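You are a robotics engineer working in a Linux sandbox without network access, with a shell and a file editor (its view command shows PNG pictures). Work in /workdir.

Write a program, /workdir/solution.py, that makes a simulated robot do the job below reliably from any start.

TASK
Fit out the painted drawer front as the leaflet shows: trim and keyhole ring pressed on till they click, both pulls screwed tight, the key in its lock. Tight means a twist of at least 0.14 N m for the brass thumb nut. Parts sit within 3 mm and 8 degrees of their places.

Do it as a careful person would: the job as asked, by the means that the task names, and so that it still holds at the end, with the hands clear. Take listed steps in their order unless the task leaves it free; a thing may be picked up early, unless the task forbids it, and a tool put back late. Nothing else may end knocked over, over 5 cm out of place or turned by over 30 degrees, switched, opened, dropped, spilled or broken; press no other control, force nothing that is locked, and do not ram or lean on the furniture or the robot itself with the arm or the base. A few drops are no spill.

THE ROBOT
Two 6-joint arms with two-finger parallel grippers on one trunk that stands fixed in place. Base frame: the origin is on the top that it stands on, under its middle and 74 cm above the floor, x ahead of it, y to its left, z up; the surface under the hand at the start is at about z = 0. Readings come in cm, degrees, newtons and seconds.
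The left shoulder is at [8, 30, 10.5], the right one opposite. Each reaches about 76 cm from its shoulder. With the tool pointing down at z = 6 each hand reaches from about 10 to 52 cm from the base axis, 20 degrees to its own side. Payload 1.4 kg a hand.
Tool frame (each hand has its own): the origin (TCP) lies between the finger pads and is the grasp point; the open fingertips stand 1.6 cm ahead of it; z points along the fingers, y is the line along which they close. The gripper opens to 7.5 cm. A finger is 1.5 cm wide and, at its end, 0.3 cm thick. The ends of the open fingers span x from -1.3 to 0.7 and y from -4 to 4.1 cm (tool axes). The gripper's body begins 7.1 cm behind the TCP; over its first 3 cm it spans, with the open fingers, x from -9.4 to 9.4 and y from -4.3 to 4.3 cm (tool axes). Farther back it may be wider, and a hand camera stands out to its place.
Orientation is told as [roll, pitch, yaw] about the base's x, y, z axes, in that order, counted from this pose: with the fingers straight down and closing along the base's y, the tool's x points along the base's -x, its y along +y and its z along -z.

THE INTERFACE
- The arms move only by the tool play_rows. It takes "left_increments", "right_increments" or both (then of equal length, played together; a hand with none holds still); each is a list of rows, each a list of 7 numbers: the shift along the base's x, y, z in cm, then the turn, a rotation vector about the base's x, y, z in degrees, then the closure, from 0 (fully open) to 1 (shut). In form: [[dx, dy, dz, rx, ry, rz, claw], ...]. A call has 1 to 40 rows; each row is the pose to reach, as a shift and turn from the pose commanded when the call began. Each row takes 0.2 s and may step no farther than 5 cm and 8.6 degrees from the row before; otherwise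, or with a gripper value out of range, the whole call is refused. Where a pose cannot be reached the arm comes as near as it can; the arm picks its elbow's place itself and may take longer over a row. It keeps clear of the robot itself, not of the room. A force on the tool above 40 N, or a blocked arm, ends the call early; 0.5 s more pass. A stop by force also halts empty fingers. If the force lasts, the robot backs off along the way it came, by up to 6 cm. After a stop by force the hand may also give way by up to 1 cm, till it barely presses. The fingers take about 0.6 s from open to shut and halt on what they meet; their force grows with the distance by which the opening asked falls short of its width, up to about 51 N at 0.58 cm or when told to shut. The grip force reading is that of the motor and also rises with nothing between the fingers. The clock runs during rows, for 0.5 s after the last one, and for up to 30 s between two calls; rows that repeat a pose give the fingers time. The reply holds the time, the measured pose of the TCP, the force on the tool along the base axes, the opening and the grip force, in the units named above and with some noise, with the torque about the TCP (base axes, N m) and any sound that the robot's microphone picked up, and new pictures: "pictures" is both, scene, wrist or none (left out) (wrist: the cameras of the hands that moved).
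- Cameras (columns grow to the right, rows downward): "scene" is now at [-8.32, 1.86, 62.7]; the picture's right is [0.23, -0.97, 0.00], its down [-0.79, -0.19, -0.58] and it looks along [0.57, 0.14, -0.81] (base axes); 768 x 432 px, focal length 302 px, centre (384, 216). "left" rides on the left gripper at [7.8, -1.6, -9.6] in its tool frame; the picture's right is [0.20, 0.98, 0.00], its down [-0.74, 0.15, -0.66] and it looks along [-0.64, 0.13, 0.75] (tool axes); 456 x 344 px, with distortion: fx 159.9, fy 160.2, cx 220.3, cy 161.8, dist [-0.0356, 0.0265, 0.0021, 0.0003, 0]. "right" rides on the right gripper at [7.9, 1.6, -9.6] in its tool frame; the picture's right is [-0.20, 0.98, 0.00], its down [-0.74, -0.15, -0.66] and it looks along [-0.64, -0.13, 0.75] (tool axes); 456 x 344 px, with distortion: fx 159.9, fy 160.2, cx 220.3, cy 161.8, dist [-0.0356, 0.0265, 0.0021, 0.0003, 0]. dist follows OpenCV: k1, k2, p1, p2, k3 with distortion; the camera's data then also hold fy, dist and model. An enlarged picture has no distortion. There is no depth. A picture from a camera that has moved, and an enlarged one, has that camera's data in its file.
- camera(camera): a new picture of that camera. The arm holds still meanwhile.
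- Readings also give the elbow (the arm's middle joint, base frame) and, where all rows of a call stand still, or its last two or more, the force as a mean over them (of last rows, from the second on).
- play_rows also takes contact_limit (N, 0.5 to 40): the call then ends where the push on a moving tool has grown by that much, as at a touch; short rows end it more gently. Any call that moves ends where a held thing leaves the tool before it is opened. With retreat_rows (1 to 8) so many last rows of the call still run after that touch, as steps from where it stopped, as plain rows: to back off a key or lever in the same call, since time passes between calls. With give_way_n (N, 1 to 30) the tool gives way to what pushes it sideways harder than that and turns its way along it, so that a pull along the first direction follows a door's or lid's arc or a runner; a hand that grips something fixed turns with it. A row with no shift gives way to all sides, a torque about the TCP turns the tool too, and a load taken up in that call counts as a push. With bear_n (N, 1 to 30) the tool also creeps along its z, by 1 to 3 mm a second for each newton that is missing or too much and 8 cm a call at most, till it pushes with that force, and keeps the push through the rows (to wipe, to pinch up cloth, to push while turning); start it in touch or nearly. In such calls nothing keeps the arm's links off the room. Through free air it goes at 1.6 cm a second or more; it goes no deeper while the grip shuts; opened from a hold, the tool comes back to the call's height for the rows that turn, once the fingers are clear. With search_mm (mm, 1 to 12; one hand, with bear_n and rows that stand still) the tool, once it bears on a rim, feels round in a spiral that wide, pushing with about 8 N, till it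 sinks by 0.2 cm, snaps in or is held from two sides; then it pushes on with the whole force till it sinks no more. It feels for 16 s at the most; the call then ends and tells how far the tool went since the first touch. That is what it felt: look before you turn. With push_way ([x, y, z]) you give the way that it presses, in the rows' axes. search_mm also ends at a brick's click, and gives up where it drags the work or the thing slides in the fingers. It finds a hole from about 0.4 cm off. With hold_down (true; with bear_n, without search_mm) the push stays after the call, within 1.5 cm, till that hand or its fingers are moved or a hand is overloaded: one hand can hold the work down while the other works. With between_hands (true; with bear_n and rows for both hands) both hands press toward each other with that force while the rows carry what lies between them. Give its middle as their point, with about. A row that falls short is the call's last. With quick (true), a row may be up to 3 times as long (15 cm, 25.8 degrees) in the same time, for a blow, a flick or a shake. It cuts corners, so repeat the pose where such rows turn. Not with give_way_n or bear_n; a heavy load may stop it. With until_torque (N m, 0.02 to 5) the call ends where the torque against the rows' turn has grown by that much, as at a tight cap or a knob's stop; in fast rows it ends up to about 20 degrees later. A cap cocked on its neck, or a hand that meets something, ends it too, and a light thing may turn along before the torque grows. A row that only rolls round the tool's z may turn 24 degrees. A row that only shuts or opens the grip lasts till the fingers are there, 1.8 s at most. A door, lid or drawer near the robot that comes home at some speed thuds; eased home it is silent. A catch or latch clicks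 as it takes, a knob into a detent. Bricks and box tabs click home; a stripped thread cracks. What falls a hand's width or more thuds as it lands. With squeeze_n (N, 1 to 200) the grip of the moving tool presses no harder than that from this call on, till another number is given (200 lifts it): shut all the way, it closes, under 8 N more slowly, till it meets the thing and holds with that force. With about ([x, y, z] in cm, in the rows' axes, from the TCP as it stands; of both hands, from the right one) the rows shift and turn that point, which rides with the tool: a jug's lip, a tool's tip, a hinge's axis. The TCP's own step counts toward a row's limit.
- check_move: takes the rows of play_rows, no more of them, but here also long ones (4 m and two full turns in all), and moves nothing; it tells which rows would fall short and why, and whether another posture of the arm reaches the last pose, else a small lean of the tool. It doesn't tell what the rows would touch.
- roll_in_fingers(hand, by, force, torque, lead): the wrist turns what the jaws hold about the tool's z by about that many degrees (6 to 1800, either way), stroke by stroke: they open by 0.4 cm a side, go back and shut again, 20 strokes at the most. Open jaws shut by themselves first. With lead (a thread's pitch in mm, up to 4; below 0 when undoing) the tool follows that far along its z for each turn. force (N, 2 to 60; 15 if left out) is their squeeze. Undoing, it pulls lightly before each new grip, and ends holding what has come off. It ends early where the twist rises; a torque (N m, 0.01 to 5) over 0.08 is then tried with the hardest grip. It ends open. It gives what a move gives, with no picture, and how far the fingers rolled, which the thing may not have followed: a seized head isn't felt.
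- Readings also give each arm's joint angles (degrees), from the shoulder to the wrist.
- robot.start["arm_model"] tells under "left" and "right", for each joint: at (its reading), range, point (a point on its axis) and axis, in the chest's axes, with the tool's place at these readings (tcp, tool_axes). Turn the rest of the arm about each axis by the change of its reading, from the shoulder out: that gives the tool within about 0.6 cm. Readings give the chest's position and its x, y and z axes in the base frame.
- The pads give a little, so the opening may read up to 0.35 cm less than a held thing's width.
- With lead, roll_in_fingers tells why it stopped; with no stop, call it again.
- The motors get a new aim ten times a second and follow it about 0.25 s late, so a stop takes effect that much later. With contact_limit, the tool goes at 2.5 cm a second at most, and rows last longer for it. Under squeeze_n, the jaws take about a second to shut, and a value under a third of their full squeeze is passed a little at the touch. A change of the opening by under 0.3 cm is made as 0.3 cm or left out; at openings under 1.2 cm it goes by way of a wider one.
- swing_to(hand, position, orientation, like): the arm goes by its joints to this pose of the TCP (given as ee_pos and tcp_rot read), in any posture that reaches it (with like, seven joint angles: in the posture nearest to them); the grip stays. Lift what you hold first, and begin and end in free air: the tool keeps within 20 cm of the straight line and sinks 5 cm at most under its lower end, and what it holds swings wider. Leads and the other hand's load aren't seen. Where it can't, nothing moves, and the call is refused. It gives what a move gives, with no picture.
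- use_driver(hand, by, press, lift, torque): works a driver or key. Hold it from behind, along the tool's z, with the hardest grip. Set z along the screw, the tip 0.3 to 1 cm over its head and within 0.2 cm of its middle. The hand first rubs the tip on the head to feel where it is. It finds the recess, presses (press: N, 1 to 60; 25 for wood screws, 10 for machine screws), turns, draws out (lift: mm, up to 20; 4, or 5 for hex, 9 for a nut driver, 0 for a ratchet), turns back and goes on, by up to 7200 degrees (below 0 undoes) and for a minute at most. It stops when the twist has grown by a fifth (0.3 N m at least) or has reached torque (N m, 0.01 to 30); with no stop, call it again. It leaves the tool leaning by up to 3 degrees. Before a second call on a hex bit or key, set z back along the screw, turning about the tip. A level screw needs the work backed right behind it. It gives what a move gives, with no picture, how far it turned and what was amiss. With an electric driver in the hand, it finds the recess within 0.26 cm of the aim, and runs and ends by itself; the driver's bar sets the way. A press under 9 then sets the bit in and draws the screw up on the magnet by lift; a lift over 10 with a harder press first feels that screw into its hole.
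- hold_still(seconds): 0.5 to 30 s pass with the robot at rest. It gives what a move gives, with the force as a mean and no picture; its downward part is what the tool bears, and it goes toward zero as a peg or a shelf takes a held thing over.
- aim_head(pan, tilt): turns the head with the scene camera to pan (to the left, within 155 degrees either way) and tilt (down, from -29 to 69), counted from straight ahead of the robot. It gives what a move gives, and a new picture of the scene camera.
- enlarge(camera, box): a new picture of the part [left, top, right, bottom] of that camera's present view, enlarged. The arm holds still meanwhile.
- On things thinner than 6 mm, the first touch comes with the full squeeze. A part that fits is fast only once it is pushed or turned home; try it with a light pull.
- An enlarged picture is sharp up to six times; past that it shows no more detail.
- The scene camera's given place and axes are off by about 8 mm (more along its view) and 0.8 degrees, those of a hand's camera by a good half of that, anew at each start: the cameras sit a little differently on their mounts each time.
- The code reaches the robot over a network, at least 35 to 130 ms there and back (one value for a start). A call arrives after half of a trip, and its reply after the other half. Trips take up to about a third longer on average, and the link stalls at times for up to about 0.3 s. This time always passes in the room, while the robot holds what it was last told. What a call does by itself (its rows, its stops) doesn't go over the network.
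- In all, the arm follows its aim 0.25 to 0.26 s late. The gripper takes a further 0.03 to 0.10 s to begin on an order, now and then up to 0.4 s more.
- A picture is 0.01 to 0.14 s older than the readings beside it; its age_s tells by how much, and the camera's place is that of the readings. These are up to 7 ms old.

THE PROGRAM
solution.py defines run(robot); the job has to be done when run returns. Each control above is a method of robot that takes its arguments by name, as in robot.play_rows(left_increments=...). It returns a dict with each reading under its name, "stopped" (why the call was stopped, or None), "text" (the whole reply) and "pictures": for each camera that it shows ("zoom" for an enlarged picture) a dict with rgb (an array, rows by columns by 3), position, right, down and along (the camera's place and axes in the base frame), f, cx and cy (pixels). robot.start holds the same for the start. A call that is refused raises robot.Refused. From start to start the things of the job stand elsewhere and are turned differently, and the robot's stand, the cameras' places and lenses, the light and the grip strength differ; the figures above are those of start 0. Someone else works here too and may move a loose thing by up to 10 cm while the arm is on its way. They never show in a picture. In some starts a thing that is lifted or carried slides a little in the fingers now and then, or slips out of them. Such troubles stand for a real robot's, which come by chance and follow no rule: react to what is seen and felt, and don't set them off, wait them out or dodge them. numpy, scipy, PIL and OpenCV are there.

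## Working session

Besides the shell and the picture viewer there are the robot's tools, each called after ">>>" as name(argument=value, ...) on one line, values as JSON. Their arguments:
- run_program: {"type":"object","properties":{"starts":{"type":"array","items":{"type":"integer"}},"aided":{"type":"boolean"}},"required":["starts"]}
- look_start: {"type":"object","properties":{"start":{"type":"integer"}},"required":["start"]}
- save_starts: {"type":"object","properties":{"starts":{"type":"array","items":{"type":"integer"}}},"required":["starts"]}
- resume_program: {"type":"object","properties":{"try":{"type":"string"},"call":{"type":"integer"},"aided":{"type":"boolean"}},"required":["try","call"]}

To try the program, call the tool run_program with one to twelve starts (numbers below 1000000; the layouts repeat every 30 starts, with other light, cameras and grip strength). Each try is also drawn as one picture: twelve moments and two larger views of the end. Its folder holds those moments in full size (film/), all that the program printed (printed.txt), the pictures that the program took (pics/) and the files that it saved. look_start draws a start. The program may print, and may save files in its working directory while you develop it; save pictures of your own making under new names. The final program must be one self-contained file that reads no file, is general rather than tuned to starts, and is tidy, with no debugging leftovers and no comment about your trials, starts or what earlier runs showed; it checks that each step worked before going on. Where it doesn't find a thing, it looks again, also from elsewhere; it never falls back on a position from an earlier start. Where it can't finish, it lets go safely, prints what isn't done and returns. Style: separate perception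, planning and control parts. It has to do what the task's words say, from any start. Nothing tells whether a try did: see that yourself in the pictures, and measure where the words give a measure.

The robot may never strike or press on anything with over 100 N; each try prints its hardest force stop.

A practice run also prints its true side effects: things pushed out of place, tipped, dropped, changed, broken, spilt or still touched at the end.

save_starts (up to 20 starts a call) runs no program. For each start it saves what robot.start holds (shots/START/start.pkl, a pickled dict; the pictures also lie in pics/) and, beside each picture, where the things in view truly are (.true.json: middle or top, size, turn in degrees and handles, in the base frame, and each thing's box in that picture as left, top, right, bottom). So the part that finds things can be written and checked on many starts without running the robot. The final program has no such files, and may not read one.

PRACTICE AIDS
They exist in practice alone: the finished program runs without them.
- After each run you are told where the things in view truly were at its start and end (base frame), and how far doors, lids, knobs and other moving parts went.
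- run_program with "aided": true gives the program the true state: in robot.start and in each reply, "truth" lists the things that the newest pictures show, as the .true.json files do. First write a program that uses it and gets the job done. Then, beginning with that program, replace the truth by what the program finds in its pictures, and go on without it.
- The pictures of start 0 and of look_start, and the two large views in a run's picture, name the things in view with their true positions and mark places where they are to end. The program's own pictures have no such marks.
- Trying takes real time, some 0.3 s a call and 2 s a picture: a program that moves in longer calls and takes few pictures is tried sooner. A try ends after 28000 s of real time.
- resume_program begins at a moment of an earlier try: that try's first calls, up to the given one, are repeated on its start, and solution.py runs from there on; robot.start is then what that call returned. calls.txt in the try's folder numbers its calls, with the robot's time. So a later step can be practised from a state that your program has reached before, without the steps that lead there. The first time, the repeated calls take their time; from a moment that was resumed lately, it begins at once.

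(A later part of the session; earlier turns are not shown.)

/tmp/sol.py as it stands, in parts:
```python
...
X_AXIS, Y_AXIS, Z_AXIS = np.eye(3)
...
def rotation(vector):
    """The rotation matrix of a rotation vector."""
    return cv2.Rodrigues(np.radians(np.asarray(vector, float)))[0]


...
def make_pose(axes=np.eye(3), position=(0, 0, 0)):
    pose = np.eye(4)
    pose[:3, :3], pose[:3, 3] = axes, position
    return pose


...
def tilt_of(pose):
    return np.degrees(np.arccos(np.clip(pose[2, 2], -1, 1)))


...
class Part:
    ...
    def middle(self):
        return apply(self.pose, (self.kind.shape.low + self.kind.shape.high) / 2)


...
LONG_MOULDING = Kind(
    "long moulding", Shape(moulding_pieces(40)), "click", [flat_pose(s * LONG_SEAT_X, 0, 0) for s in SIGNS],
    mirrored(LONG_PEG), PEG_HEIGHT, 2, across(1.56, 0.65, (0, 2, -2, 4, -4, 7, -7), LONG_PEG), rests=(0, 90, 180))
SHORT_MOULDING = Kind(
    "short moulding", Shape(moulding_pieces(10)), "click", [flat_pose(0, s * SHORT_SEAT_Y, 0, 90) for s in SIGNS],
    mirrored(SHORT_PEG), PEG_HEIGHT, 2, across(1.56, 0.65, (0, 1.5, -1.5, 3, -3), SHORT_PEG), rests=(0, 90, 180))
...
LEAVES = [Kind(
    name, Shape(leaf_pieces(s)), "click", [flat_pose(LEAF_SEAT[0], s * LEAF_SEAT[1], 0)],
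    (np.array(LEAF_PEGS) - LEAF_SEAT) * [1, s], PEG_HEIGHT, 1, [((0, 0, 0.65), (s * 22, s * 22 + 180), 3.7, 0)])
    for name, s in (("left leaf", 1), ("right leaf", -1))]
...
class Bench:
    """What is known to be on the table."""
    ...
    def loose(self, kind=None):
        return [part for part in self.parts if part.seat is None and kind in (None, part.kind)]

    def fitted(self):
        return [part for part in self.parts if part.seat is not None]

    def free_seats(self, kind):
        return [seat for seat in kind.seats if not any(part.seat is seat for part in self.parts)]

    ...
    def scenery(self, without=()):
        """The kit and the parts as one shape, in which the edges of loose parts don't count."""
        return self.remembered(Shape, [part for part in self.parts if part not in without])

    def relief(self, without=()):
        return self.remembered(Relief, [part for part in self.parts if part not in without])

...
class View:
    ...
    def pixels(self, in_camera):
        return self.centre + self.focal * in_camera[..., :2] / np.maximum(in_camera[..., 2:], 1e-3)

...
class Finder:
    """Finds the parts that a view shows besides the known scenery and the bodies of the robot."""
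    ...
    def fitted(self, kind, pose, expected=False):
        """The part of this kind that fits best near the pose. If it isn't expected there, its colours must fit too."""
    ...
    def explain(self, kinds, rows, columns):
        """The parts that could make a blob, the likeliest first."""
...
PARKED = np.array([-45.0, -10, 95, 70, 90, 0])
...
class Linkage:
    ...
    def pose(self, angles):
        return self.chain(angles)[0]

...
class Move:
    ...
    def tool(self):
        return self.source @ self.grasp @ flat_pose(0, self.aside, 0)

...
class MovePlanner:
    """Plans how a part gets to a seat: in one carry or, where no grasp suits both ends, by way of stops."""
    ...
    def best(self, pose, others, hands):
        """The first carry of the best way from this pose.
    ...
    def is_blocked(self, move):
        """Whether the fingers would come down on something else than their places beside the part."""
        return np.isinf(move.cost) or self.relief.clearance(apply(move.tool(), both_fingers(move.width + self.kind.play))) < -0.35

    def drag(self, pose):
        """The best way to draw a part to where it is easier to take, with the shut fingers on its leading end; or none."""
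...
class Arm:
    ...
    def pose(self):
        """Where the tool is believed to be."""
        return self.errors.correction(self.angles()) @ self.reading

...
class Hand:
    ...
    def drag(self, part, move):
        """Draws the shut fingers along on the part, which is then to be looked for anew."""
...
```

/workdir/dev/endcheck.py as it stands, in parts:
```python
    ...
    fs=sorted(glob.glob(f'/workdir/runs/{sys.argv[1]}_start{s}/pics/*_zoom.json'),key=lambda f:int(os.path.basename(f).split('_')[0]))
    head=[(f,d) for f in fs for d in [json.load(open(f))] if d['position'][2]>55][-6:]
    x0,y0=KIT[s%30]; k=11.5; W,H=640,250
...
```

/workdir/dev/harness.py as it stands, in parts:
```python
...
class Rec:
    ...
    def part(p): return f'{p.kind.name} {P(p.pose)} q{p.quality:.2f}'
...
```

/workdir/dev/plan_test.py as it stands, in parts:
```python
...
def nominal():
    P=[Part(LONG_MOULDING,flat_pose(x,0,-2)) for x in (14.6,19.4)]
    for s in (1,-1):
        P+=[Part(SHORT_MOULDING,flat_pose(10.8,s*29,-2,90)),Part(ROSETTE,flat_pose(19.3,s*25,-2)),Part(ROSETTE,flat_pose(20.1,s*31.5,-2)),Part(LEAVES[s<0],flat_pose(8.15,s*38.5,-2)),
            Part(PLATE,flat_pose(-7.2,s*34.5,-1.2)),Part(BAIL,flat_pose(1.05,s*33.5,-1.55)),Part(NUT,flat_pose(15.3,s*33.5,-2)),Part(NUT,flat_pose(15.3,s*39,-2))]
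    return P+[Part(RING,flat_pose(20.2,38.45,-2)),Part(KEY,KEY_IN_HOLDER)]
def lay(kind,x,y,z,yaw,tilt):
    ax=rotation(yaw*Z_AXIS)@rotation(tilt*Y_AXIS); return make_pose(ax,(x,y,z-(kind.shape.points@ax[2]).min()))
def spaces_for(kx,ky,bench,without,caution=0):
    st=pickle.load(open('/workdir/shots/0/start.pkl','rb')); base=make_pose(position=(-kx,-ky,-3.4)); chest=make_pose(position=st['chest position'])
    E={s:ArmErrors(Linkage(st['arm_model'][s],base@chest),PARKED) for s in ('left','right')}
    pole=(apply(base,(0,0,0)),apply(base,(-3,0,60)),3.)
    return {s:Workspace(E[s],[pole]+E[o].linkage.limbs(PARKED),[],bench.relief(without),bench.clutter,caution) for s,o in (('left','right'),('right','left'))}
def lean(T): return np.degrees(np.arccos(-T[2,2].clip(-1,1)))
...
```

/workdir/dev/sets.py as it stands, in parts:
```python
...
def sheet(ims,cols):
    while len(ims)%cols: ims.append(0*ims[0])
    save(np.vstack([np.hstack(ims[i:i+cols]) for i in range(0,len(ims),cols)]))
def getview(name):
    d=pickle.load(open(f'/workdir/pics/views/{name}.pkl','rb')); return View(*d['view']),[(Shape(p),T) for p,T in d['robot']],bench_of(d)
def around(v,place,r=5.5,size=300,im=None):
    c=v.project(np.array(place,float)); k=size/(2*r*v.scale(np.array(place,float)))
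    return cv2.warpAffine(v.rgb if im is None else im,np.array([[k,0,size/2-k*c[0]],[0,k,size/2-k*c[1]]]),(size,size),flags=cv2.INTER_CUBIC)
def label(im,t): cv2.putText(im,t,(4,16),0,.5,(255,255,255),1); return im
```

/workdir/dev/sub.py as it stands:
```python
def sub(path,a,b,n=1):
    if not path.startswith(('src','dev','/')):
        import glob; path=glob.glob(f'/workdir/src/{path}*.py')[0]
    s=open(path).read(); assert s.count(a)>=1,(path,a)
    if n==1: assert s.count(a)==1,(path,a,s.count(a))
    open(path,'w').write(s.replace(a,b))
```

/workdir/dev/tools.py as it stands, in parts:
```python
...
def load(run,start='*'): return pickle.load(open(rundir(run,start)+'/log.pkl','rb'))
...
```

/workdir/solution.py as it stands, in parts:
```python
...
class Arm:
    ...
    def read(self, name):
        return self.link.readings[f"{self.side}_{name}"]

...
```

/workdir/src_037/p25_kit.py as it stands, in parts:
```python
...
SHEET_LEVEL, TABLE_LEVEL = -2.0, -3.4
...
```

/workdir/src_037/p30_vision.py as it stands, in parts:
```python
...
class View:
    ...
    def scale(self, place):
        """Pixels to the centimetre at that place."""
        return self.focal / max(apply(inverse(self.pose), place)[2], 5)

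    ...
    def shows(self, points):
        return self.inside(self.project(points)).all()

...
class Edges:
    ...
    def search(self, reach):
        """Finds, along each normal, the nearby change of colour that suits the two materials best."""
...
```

View /workdir/pics/o.png

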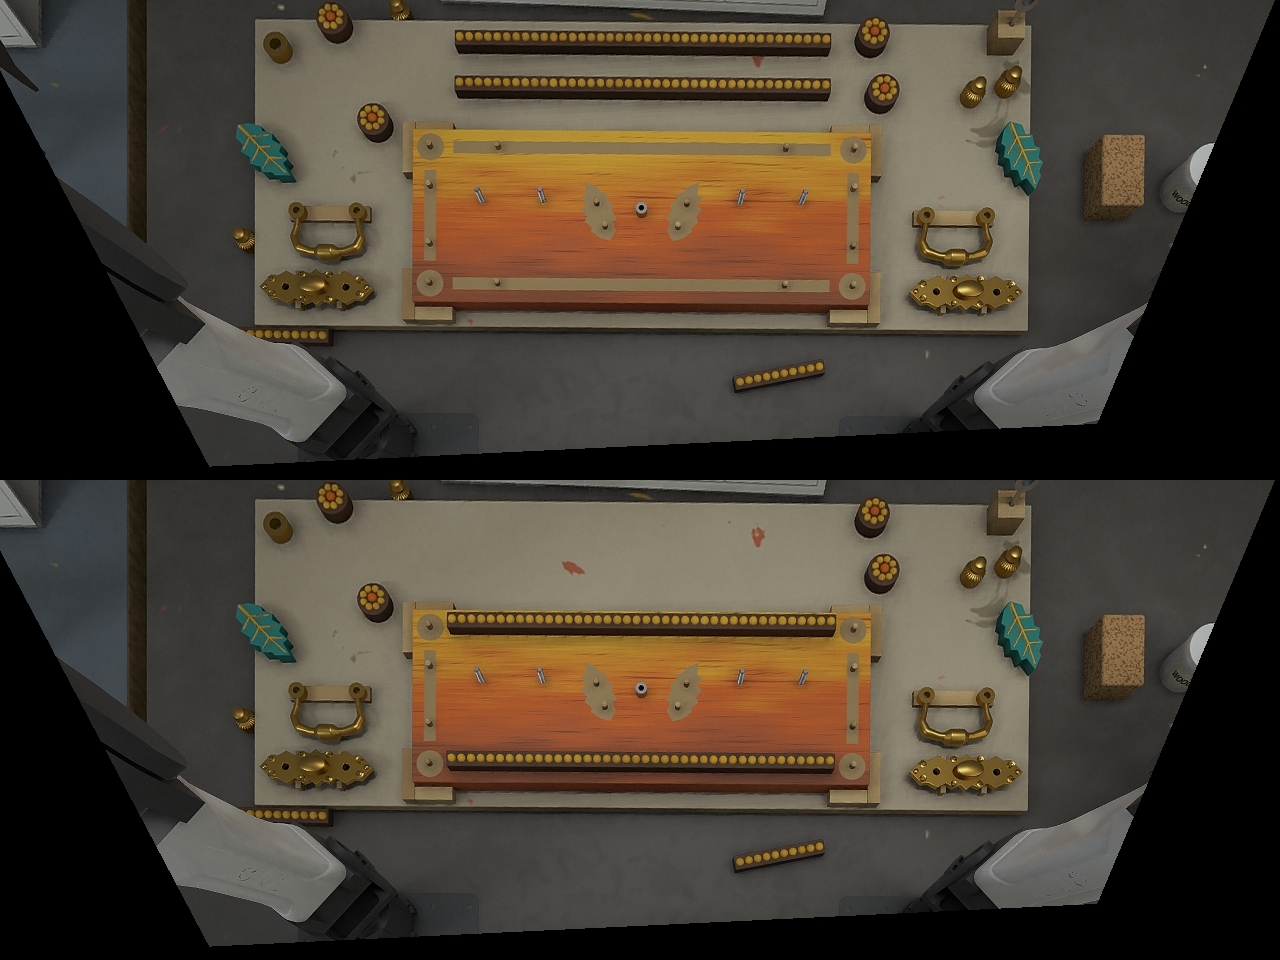

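```bash
cd /workdir; python3 - <<'E'
import glob,json,os,cv2,numpy as np
fs=sorted(glob.glob('runs/037_start25/pics/*_zoom.json'),key=lambda f:int(os.path.basename(f).split('_')[0]))
heads=[f for f in fs if json.load(open(f))['position'][2]>55]
n=[int(os.path.basename(f).split('_')[0]) for f in heads]
def mos(group):
    k=7; W,H=320,280; u,v=np.meshgrid(np.arange(W),np.arange(H)); P=np.dstack([27+(H/2-v)/k,28+(W/2-u)/k,0*u+1.5]); out=np.zeros((H,W,3),np.uint8)
    for f in group:
        d=json.load(open(f)); q=(P-d['position'])@np.array([d['right'],d['down'],d['along']]).T; im=cv2.imread(f[:-4]+'png')
        a,b=(d['f']*q[...,0]/q[...,2]+d['cx']).astype(np.float32),(d['f']*q[...,1]/q[...,2]+d['cy']).astype(np.float32)
        m=(a>1)&(b>1)&(a<im.shape[1]-2)&(b<im.shape[0]-2); out[m]=cv2.remap(im,a,b,cv2.INTER_CUBIC)[m]
    out=np.clip(out*1.5,0,255).astype(np.uint8); cv2.putText(out,group[0].split('/')[-1][:3],(4,16),0,.5,(255,255,255),1); return out
groups=np.split(np.array(heads),np.flatnonzero(np.diff(n)>1)+1)[2:18]
ims=[mos(g) for g in groups]
cv2.imwrite('pics/o.png',np.vstack([np.hstack(ims[i:i+4]) for i in range(0,16,4)]))
E
```

```text
(no output)
```

View /workdir/pics/o.png

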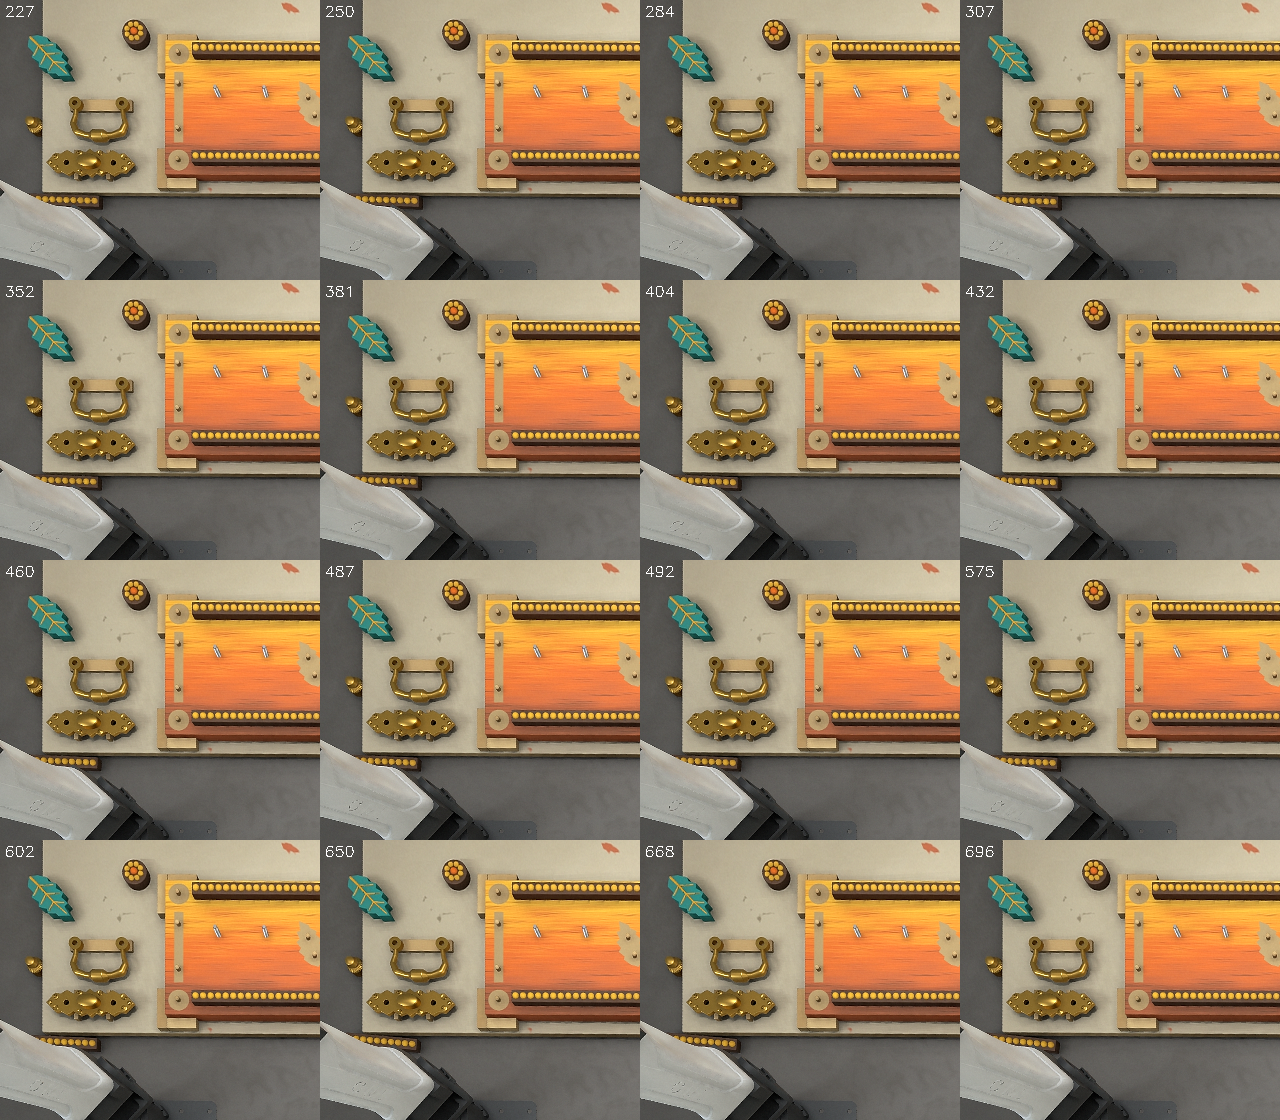

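>>> save_starts(starts=[20,21,22,23,24,25,26,27,28,29])

```text
shots/20: start.pkl, pics/000_scene.true.json, pics/000_right.true.json, pics/000_left.true.json
shots/21: start.pkl, pics/000_scene.true.json, pics/000_right.true.json, pics/000_left.true.json
shots/22: start.pkl, pics/000_scene.true.json, pics/000_right.true.json, pics/000_left.true.json
shots/23: start.pkl, pics/000_scene.true.json, pics/000_right.true.json, pics/000_left.true.json
shots/24: start.pkl, pics/000_scene.true.json, pics/000_right.true.json, pics/000_left.true.json
shots/25: start.pkl, pics/000_scene.true.json, pics/000_right.true.json, pics/000_left.true.json
shots/26: start.pkl, pics/000_scene.true.json, pics/000_right.true.json, pics/000_left.true.json
shots/27: start.pkl, pics/000_scene.true.json, pics/000_right.true.json, pics/000_left.true.json
shots/28: start.pkl, pics/000_scene.true.json, pics/000_right.true.json, pics/000_left.true.json
shots/29: start.pkl, pics/000_scene.true.json, pics/000_right.true.json, pics/000_left.true.json
```

```bash
cd /workdir/dev; cat > t.py <<'E'
from sets import *
import glob,time
ims=[]
for c in (42,50,57,63,69,75,81,87,93,99,105):
    n=f'036_102@{c}'; v,robot,b=getview(n); P=np.array([10.4,21,0.1])
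    if not v.shows(P[None]+0*P): continue
    fd=Finder(v,b.scenery(),b.relief(),robot); k=LEAVES[0]
    res=[]
    for tilt,d in [(0,0)]+[(25,d) for d in range(0,360,45)]:
        T=make_pose(rotation(tilt*rotation(d*Z_AXIS)@X_AXIS)@rotation(-2*Z_AXIS),P-[0,0,.6]); p=fd.fitted(k,T)
        res.append(f'{p.quality:.2f}/{tilt_of(p.pose):.0f}')
    t=time.time(); th=fd.search([k]); 
    print(c,'%.0f'%v.scale(P),res,[(x[0].middle().round(0).tolist(),round(float(x[0].quality),2)) for x in th],'%.1fs'%(time.time()-t))
    ims.append(label(around(v,P,7,300),str(c)))
sheet(ims[:8],4)
E
timeout 400 python3 t.py; sed -n 15,24p ../src/p25_kit.py; grep -n "def fit_shape" -A48 ../src/p30_vision.py
```

```text
42 14 ['0.16/2', '0.14/13', '0.62/25', '0.64/25', '0.63/25', '0.18/25', '0.11/19', '0.10/25', '0.09/22'] [] 0.1s
50 13 ['0.12/3', '0.12/13', '0.78/25', '0.78/25', '0.78/25', '0.13/23', '0.07/21', '0.05/23', '0.04/23'] [] 0.1s
57 13 ['0.10/2', '0.09/17', '0.78/25', '0.77/25', '0.78/25', '0.13/22', '0.07/20', '0.05/20', '0.04/23'] [] 0.1s
63 20 ['0.24/3', '0.15/6', '0.92/23', '0.92/23', '0.91/23', '0.11/38', '0.12/28', '0.15/29', '0.14/24'] [] 0.2s
69 13 ['0.00/1', '0.00/14', '0.51/25', '0.48/25', '0.49/24', '0.04/24', '0.00/19', '0.00/22', '0.00/24'] [] 0.0s
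93 12 ['0.00/4', '0.00/19', '0.57/29', '0.59/29', '0.24/24', '0.01/25', '0.00/18', '0.00/26', '0.00/24'] [] 0.0s
99 9 ['0.00/3', '0.00/26', '0.00/25', '0.00/23', '0.00/26', '0.00/25', '0.00/25', '0.00/24', '0.00/25'] [] 0.0s
LEAF_SEAT = (0.555, 4.42)
LEAF_PEGS = ((1.3, 4.7), (-1.1, 3.8))
LEAF_OUTLINE = np.c_[
    [3.59, 2.12, 1.89, 0.81, 0.30, -0.59, -1.20, -1.90, -2.41, -3.19,
     -3.49, -2.27, -1.32, -0.80, 0.18, 0.81, 1.49, 2.11, 2.50, 3.00],
    [1.72, 1.54, 2.11, 1.65, 2.12, 1.45, 1.71, 0.85, 0.92, -0.14,
     -1.35, -2.04, -1.65, -2.12, -1.46, -1.72, -0.86, -0.91, 0.04, 0.25]]
PLATE_QUARTER = np.array([(1.4, 0.6), (1.7, 1.42), (1.2, 2.2), (1.68, 3.12), (1.19, 4.0), (1.29, 4.71), (0.58, 5.42)])
PLATE_THICKNESS, EYE_THICKNESS, EYE_SPACING = 0.5, 0.6, 3.2
KEY_BOW, KEY_HOLDER = 4.6, (20.3, -38.5)
282:def fit_shape(views, shape, prior, covariance, width, behind=(), in_front=(), enough=0.0, tries=8):
283-    """Moves a shape until its edges lie on those of the views, which at first may be `width` pixels off.
284-
285-    It is drawn toward the prior pose as firmly as the covariance says. Until the match is good enough,
286-    it is tried again from other poses round about.
287-    """
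288-    grounds = [Drawing(view, behind) for view in views]
289-    steps = np.random.default_rng(0).multivariate_normal(np.zeros(6), covariance, tries - 1)
290-    fits = []
291-    for step in (np.zeros(6), *steps):
292-        fits.append(settle(grounds, shape, nudged(prior, step), prior, covariance, width / (1.5 if fits else 1), in_front))
293-        if fits[-1].match >= enough:
294-            break
295-    return max(fits, key=lambda fit: fit.match)
296-
297-
298-def settle(grounds, shape, pose, prior, covariance, width, in_front):
299-    """One fit from a first pose, with edge searches that narrow step by step."""
300-    firmness = np.linalg.inv(covariance)
301-    finest = max(ground.view.focal for ground in grounds)
302-    for reach in [reach for reach in (40, 28, 20, 14, 9, 6) if reach <= width] + [4, 3, 2]:
303-        found = [Drawing(ground.view, [(shape, pose), *in_front], ground).edges(0, EDGE_SPACING) for ground in grounds]
304-        found = [edges.search(max(2.0, reach * edges.view.focal / finest)) for edges in found if edges is not None]
305-        if not found:
306-            return Fit(prior, covariance)
307-        drawn = inverse(pose)
308-        widths = np.concatenate([np.full(len(e.points), max(2.0, reach * e.view.focal / finest)) for e in found])
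309-        trust = np.concatenate([e.trust() for e in found])
310-        for narrowing in (0.8, 0.6, 0.45, 0.3, 0.3):
311-            residuals, slopes = map(np.concatenate, zip(*(e.linearised(pose @ drawn, pose[:3, 3]) for e in found)))
312-            weights = trust / (1 + (residuals / (narrowing * widths)) ** 2) ** 2 / (0.45 * widths) ** 2
313-            normal = slopes.T @ (slopes * weights[:, None]) + firmness
314-            step = np.linalg.solve(normal, firmness @ step_between(pose, prior) - slopes.T @ (weights * residuals))
315-            pose = nudged(pose, step)
316-    counted = np.concatenate([e.weights for e in found])
317-    match = (np.minimum(2 * trust, counted) / (1 + (residuals / 1.2) ** 4)).sum() / (counted.sum() + 1)
318-    return Fit(pose, np.linalg.inv(normal), match, counted.sum())
```

View /workdir/pics/o.png

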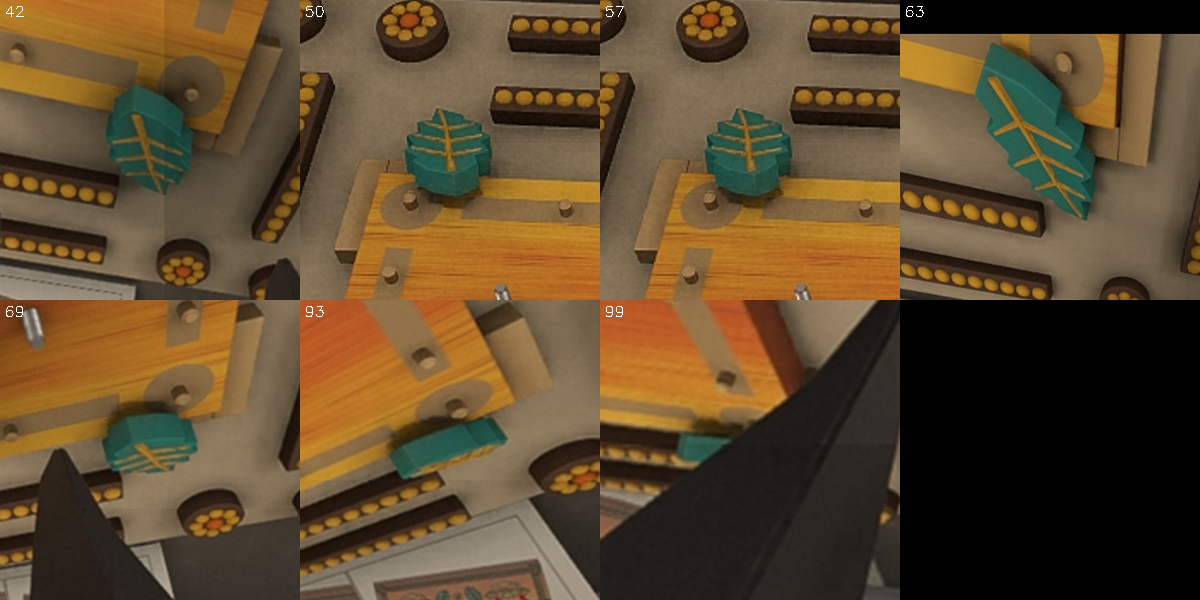

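```bash
cd /workdir/dev; python3 - <<'E'
from sub import sub
sub('p35','''    def guesses(self, kind, rows, columns):
        """The likeliest poses of a kind of part on a blob of pixels."""''','''    def guesses(self, kind, rows, columns, propped):
        """The likeliest poses of a kind of part on a blob of pixels, as it usually rests or propped up by something."""''')
sub('p35','''        for tilt, roll in itertools.product(kind.rests, kind.rolls):
''','''        for tilt, roll in kind.props if propped else itertools.product(kind.rests, kind.rolls):
''')
sub('p35','''    def explain(self, kinds, rows, columns):
        """The parts that could make a blob, the likeliest first."""
        guesses = [(*guess, kind) for kind in kinds for guess in self.guesses(kind, rows, columns)
''','''    def explain(self, kinds, rows, columns, propped=False):
        """The parts that could make a blob, the likeliest first."""
        guesses = [(*guess, kind) for kind in kinds for guess in self.guesses(kind, rows, columns, propped)
''')
sub('p35','''        return sorted(parts, key=lambda part: -part.evidence)

    def strike_out''','''        if not propped and all(part.quality < 0.5 for part in parts):
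            parts += [part for part in self.explain(kinds, rows, columns, True) if part.quality > 0.45]
        return sorted(parts, key=lambda part: -part.evidence)

    def strike_out''')
sub('p27','''    stops: tuple = (0,) ''','''    props: tuple = ()      # the same pairs for when it has fallen against something
    stops: tuple = (0,) ''')
sub('p27','''PULL_Y = sum''','''def leaning(*tilts):
    return tuple(itertools.product(tilts, range(0, 360, 90)))


PULL_Y = sum''')
sub('p27','''SHORT_PEG), rests=(0, 90, 180))''','''SHORT_PEG),
    rests=(0, 90, 180), props=leaning(22))''')
sub('p27','''(s * 22, s * 22 + 180), 3.7, 0)])''','''(s * 22, s * 22 + 180), 3.7, 0)],
    props=leaning(22, 42))''')
sub('p27','''floor=-0.3, play=0.9, drop=0.55)''','''floor=-0.3, play=0.9, drop=0.55, props=leaning(18))''')
sub('p27','''1.54, 0)], floor=-0.15, drop=0.15)''','''1.54, 0)],
    floor=-0.15, drop=0.15, props=leaning(20))''')
E
sed -i 's/res=\[\]/res=[]; continue_=0/; s/for tilt,d in \[(0,0)\]+\[(25,d) for d in range(0,360,45)\]:/for tilt,d in []:/; s/fd.search(\[k\])/fd.search(b.sought_kinds())/; s/(x\[0\].middle()/(x[0].kind.name[:6],round(tilt_of(x[0].pose)),x[0].middle()/' t.py; timeout 400 python3 t.py | cut -c1-220; head -30 plan_test.py; python3 - <<'E'
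import json,glob
for s in range(20,30):
    seen={}
    for f in glob.glob(f'/workdir/shots/{s}/pics/*.true.json'):
        d=json.load(open(f)); d=d if isinstance(d,list) else next(v for v in d.values() if isinstance(v,list))
        for t in d:
            if 'short' in t['name']: seen[tuple(t['centre'])]=(t['yaw'],t.get('tilt'))
    print(s,seen)
E
```

```text
42 14 [] [('left l', 26, [10.0, 21.0, 0.0], 0.64)] 3.0s
50 13 [] [('rosett', 176, [4.0, -50.0, -3.0], 0.48), ('back p', 5, [7.0, -52.0, -3.0], 0.3), ('left l', 25, [10.0, 21.0, 0.0], 0.78), ('rosett', 175, [8.0, -50.0, -3.0], 0.37), ('keyhol', 45, [2.0, -7.0, 1.0], 0.46)] 10.
57 13 [] [('rosett', 177, [3.0, -50.0, -3.0], 0.46), ('rosett', 173, [8.0, -50.0, -3.0], 0.31), ('left l', 25, [10.0, 21.0, -0.0], 0.78), ('keyhol', 41, [2.0, -7.0, 1.0], 0.46)] 8.2s
63 20 [] [('left l', 23, [10.0, 21.0, 1.0], 0.91)] 5.3s
69 13 [] [] 2.8s
93 12 [] [] 0.2s
99 9 [] [] 2.6s
import sys; sys.path.insert(0,'/workdir/dev')
from hd import *
NAMES={'long moulding':LONG_MOULDING,'short moulding':SHORT_MOULDING,'corner rosette':ROSETTE,'left carved leaf':LEAVES[0],'right carved leaf':LEAVES[1],'brass back plate':PLATE,'brass bail pull':BAIL,'brass thumb nut':NUT,'drawer key':KEY}
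def nominal():
    P=[Part(LONG_MOULDING,flat_pose(x,0,-2)) for x in (14.6,19.4)]
    for s in (1,-1):
        P+=[Part(SHORT_MOULDING,flat_pose(10.8,s*29,-2,90)),Part(ROSETTE,flat_pose(19.3,s*25,-2)),Part(ROSETTE,flat_pose(20.1,s*31.5,-2)),Part(LEAVES[s<0],flat_pose(8.15,s*38.5,-2)),
            Part(PLATE,flat_pose(-7.2,s*34.5,-1.2)),Part(BAIL,flat_pose(1.05,s*33.5,-1.55)),Part(NUT,flat_pose(15.3,s*33.5,-2)),Part(NUT,flat_pose(15.3,s*39,-2))]
    return P+[Part(RING,flat_pose(20.2,38.45,-2)),Part(KEY,KEY_IN_HOLDER)]
def lay(kind,x,y,z,yaw,tilt):
    ax=rotation(yaw*Z_AXIS)@rotation(tilt*Y_AXIS); return make_pose(ax,(x,y,z-(kind.shape.points@ax[2]).min()))
def spaces_for(kx,ky,bench,without,caution=0):
    st=pickle.load(open('/workdir/shots/0/start.pkl','rb')); base=make_pose(position=(-kx,-ky,-3.4)); chest=make_pose(position=st['chest position'])
    E={s:ArmErrors(Linkage(st['arm_model'][s],base@chest),PARKED) for s in ('left','right')}
    pole=(apply(base,(0,0,0)),apply(base,(-3,0,60)),3.)
    return {s:Workspace(E[s],[pole]+E[o].linkage.limbs(PARKED),[],bench.relief(without),bench.clutter,caution) for s,o in (('left','right'),('right','left'))}
def lean(T): return np.degrees(np.arccos(-T[2,2].clip(-1,1)))
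def whole(kx,ky,edit=None,only=None):
    b=Bench(); b.parts=nominal()
    if edit: edit(b)
    out=[]
    for kind in LEAFLET_ORDER:
        for part in b.loose(kind):
            if only and kind not in only: part.seat=part.pose=b.free_seats(kind)[0]; continue
            line=f'{kind.name[:6]}'
            for n in range(5):
                t=time.time(); sp=spaces_for(kx,ky,b,[part]); pl=MovePlanner(kind,b.free_seats(kind),sp); m=pl.best(part.pose,[p.pose for p in b.loose(kind) if p is not part],{s:x.linkage.pose(PARKED) for s,x in sp.items()})
                line+=f' {m.side[0]}{m.cost:.0f}({lean(m.tool()):.0f}>{lean(m.goal@m.grasp):.0f})'
                if not np.isfinite(m.cost): line+=' FAIL'; break
                if m.seat is not None: break
20 {(35.0, 41.0, 2.1): (-90.0, 0), (7.0, -12.8, 0.7): (52.0, 0)}
21 {(40.0, 11.0, 2.1): (-90.0, 0), (12.7, -52.6, 0.7): (-72.0, 0)}
22 {(35.0, 46.0, 2.1): (-90.0, 0), (35.0, -12.0, 2.1): (-90.0, 0)}
23 {(35.0, 51.0, 2.1): (-90.0, 0), (9.7, 8.7, 0.7): (37.0, 0)}
24 {(42.6, 46.5, 2.1): (-177.0, 0), (33.5, -10.0, 2.1): (90.0, 0)}
25 {(13.7, -13.1, 0.7): (11.0, 0)}
26 {(35.0, 51.0, 2.1): (-90.0, 0), (10.7, 6.9, 0.7): (159.0, 0)}
27 {(40.0, 31.0, 2.1): (-90.0, 0), (12.9, -9.8, 0.7): (38.0, 0)}
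28 {(40.0, 51.0, 2.1): (-90.0, 0), (13.6, -7.5, 0.7): (160.0, 0)}
29 {(35.0, 51.0, 2.1): (-90.0, 0), (35.0, -7.0, 2.1): (-90.0, 0)}
```

```bash
cd /workdir/dev; grep -n "SHEET" ../src/p25_kit.py | head -5; cat > t.py <<'E'
from plan_test import *
b=Bench(); b.parts=nominal()
for p in b.loose(LONG_MOULDING): p.seat=p.pose=b.free_seats(LONG_MOULDING)[0]
mine=b.loose(SHORT_MOULDING); mine[1].seat=mine[1].pose=b.free_seats(SHORT_MOULDING)[1]
part=mine[0]
for x,y,yaw in ((-11.3,39.1,0),(-11.4,39.1,-2),(-11.6,39.1,-4)):
  part.pose=lay(SHORT_MOULDING,x,y,TABLE_LEVEL,yaw,0)
  for caution in (0,5):
    sp=spaces_for(29.2,2,b,[part],caution); pl=MovePlanner(SHORT_MOULDING,b.free_seats(SHORT_MOULDING),sp)
    m=pl.best(part.pose,[],{s:x.linkage.pose(PARKED) for s,x in sp.items()})
    print(x,yaw,caution,m.side,'%.0f'%m.cost,m.tool()[:3,3].round(1),'lean %.0f'%lean(m.tool()),'blocked',pl.is_blocked(m),end=' | ')
    d=pl.drag(part.pose)
    if d: T=d.tool(); print(d.side,'%.1f'%d.cost,T[:3,3].round(1),'z',T[:3,2].round(2),'y',T[:3,1].round(2),'way',(d.goal-d.source)[:3,3].round(1))
E
timeout 300 python3 t.py; grep -l DRAGGED ../runs/*/trace.txt | tr '\n' ' '; python3 - <<'E'
import glob,json,os,cv2,numpy as np
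ims=[]
for n in list(range(231,250)):
    f=glob.glob(f'/workdir/runs/037_start25/pics/{n}_*.png')
    if f: im=cv2.resize(cv2.imread(f[0]),(256,193)); cv2.putText(im,str(n),(4,16),0,.5,(255,255,255),1); ims.append(np.clip(im*1.3,0,255).astype(np.uint8))
while len(ims)%5: ims.append(0*ims[0])
cv2.imwrite('/workdir/pics/o.png',np.vstack([np.hstack(ims[i:i+5]) for i in range(0,len(ims),5)]))
E
```

```text
8:SHEET_LEVEL, TABLE_LEVEL = -2.0, -3.4
9:SHEET_OUTLINE, BOARD_OUTLINE = rectangle(16.44, 41.93, (5.78, 0)), rectangle(8.95, 23.94)
34:    pieces = prism(BOARD_OUTLINE, SHEET_LEVEL, 0, "paint", "paint_side", weight=0)[:-1]
55:    return prism(rectangle(half_x, half_y, centre), SHEET_LEVEL, SHEET_LEVEL + height, "block", "block_side", weight=weight)
60:    pieces = prism(SHEET_OUTLINE, TABLE_LEVEL, SHEET_LEVEL, "sheet", "ply_edge", weight=0)[:-1]
-11.3 0 0 left 51 [-11.3  39.1  -1.7] lean 0 blocked True | left 0.5 [-11.3  42.1  -0.6] z [ 0.  0. -1.] y [-0.71  0.71  0.  ] way [-4.5  7.8  0. ]
-11.3 0 5 left 68 [-11.3  40.8  -1.6] lean 15 blocked True | left 2.5 [-11.5  42.5  -0.7] z [ 0.17 -0.3  -0.94] y [-0.87 -0.5   0.  ] way [-7.  12.1  0. ]
-11.4 -2 0 left 51 [-11.4  39.1  -1.7] lean 0 blocked True | left 0.5 [-11.3  42.1  -0.6] z [ 0.  0. -1.] y [-0.71  0.71  0.  ] way [-4.5  7.8  0. ]
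-11.4 -2 5 left 69 [-11.3  40.8  -1.6] lean 15 blocked True | left 2.5 [-11.5  42.5  -0.7] z [ 0.17 -0.3  -0.94] y [-0.87 -0.5   0.  ] way [-7.  12.1  0. ]
-11.6 -4 0 left 51 [-11.6  39.2  -1.6] lean 8 blocked True | left 0.5 [-11.4  42.1  -0.6] z [ 0.  0. -1.] y [-1.  0.  0.] way [-2.   3.5  0. ]
-11.6 -4 5 left 70 [-11.5  40.8  -1.6] lean 15 blocked True | left 2.2 [-11.6  42.5  -0.7] z [ 0.17 -0.3  -0.94] y [-0.87 -0.5   0.  ] way [-7.  12.1  0. ]
../runs/023_start12/trace.txt ../runs/026_start12/trace.txt ../runs/027_start30/trace.txt ../runs/027_start38/trace.txt ../runs/027_start39/trace.txt ../runs/028_start42/trace.txt ../runs/028_start44/trace.txt ../runs/028_start47/trace.txt ../runs/033_start68/trace.txt ../runs/035_start93/trace.txt ../runs/036_start100/trace.txt ../runs/036_start104/trace.txt ../runs/036_start96/trace.txt 
```

View /workdir/pics/o.png

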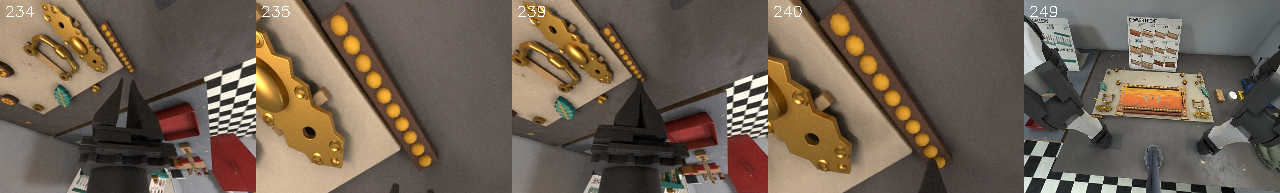

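```bash
cd /workdir; cmp solution.py solution_037.py && echo same; wc -l solution.py; ls runs | tail -5; diff -rq src src_037
```

```text
same
2798 solution.py
037_start25
037_start26
037_start27
037_start28
037_start29
Files src/p27_parts.py and src_037/p27_parts.py differ
Files src/p35_finding.py and src_037/p35_finding.py differ
```

```bash
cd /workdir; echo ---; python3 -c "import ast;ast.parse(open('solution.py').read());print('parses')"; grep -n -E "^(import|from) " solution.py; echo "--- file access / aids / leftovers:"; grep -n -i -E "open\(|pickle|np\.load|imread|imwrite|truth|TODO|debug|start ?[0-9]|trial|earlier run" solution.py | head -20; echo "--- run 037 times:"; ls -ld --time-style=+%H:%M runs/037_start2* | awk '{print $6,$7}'
```

```text
---
parses
5:import contextlib
6:import functools
7:import itertools
8:import re
9:from dataclasses import dataclass
11:import cv2
12:import numpy as np
13:from scipy.optimize import linear_sum_assignment
14:from scipy.spatial.transform import Rotation
--- file access / aids / leftovers:
--- run 037 times:
08:27 runs/037_start20
08:34 runs/037_start21
08:35 runs/037_start22
08:38 runs/037_start23
08:40 runs/037_start24
08:43 runs/037_start25
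08:30 runs/037_start26
08:29 runs/037_start27
08:38 runs/037_start28
08:36 runs/037_start29
```

```bash
cd /workdir; for s in 20 21 22 23 24 25 26 27 28 29; do echo "== $s"; cut -c1-110 runs/037_start$s/printed.txt | sort | uniq -c | sort -rn | head -7; done
```

```text
== 20
      1 The drawer front is fitted out.
      1 Setback: the keyhole ring has moved
== 21
      1 The drawer front is fitted out.
      1 Setback: the fingers have missed the rosette
      1 Setback: stopped in row 3 (left hand): the held thing left the tool; the commanded pose is now the measured on
== 22
      1 The drawer front is fitted out.
== 23
      1 The drawer front is fitted out.
      1 Setback: the rosette isn't where it was seen
      1 Setback: the fingers have missed the rosette
      1 Setback: stopped in row 7 (left hand): the held thing left the tool; the commanded pose is now the measured on
      1 Setback: stopped in row 4 (left hand): the held thing left the tool; the commanded pose is now the measured on
      1 Setback: stopped in row 3 (left hand): the held thing left the tool; the commanded pose is now the measured on
== 24
      2 Setback: stopped in row 3 (left hand): the held thing left the tool; the commanded pose is now the measured on
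      1 The drawer front is fitted out.
      1 Setback: the rosette has moved
== 25
      1 The drawer front is fitted out.
      1 Setback: the short moulding isn't where it was seen
      1 Setback: the fingers have missed the short moulding
      1 Setback: stopped in row 6 (left hand): the held thing left the tool; the commanded pose is now the measured on
== 26
      1 The drawer front is fitted out.
      1 Setback: the fingers have missed the thumb nut
== 27
      3 Setback: stopped in row 3 (left hand): the held thing left the tool; the commanded pose is now the measured on
      1 The drawer front is fitted out.
      1 Setback: stopped in row 3 (right hand): the held thing left the tool; the commanded pose is now the measured o
== 28
      1 The drawer front is fitted out.
      1 Setback: the key isn't where it was seen
      1 Setback: the key can't be lined up with its place
      1 Setback: the fingers have missed the key
== 29
      1 The drawer front is fitted out.
```

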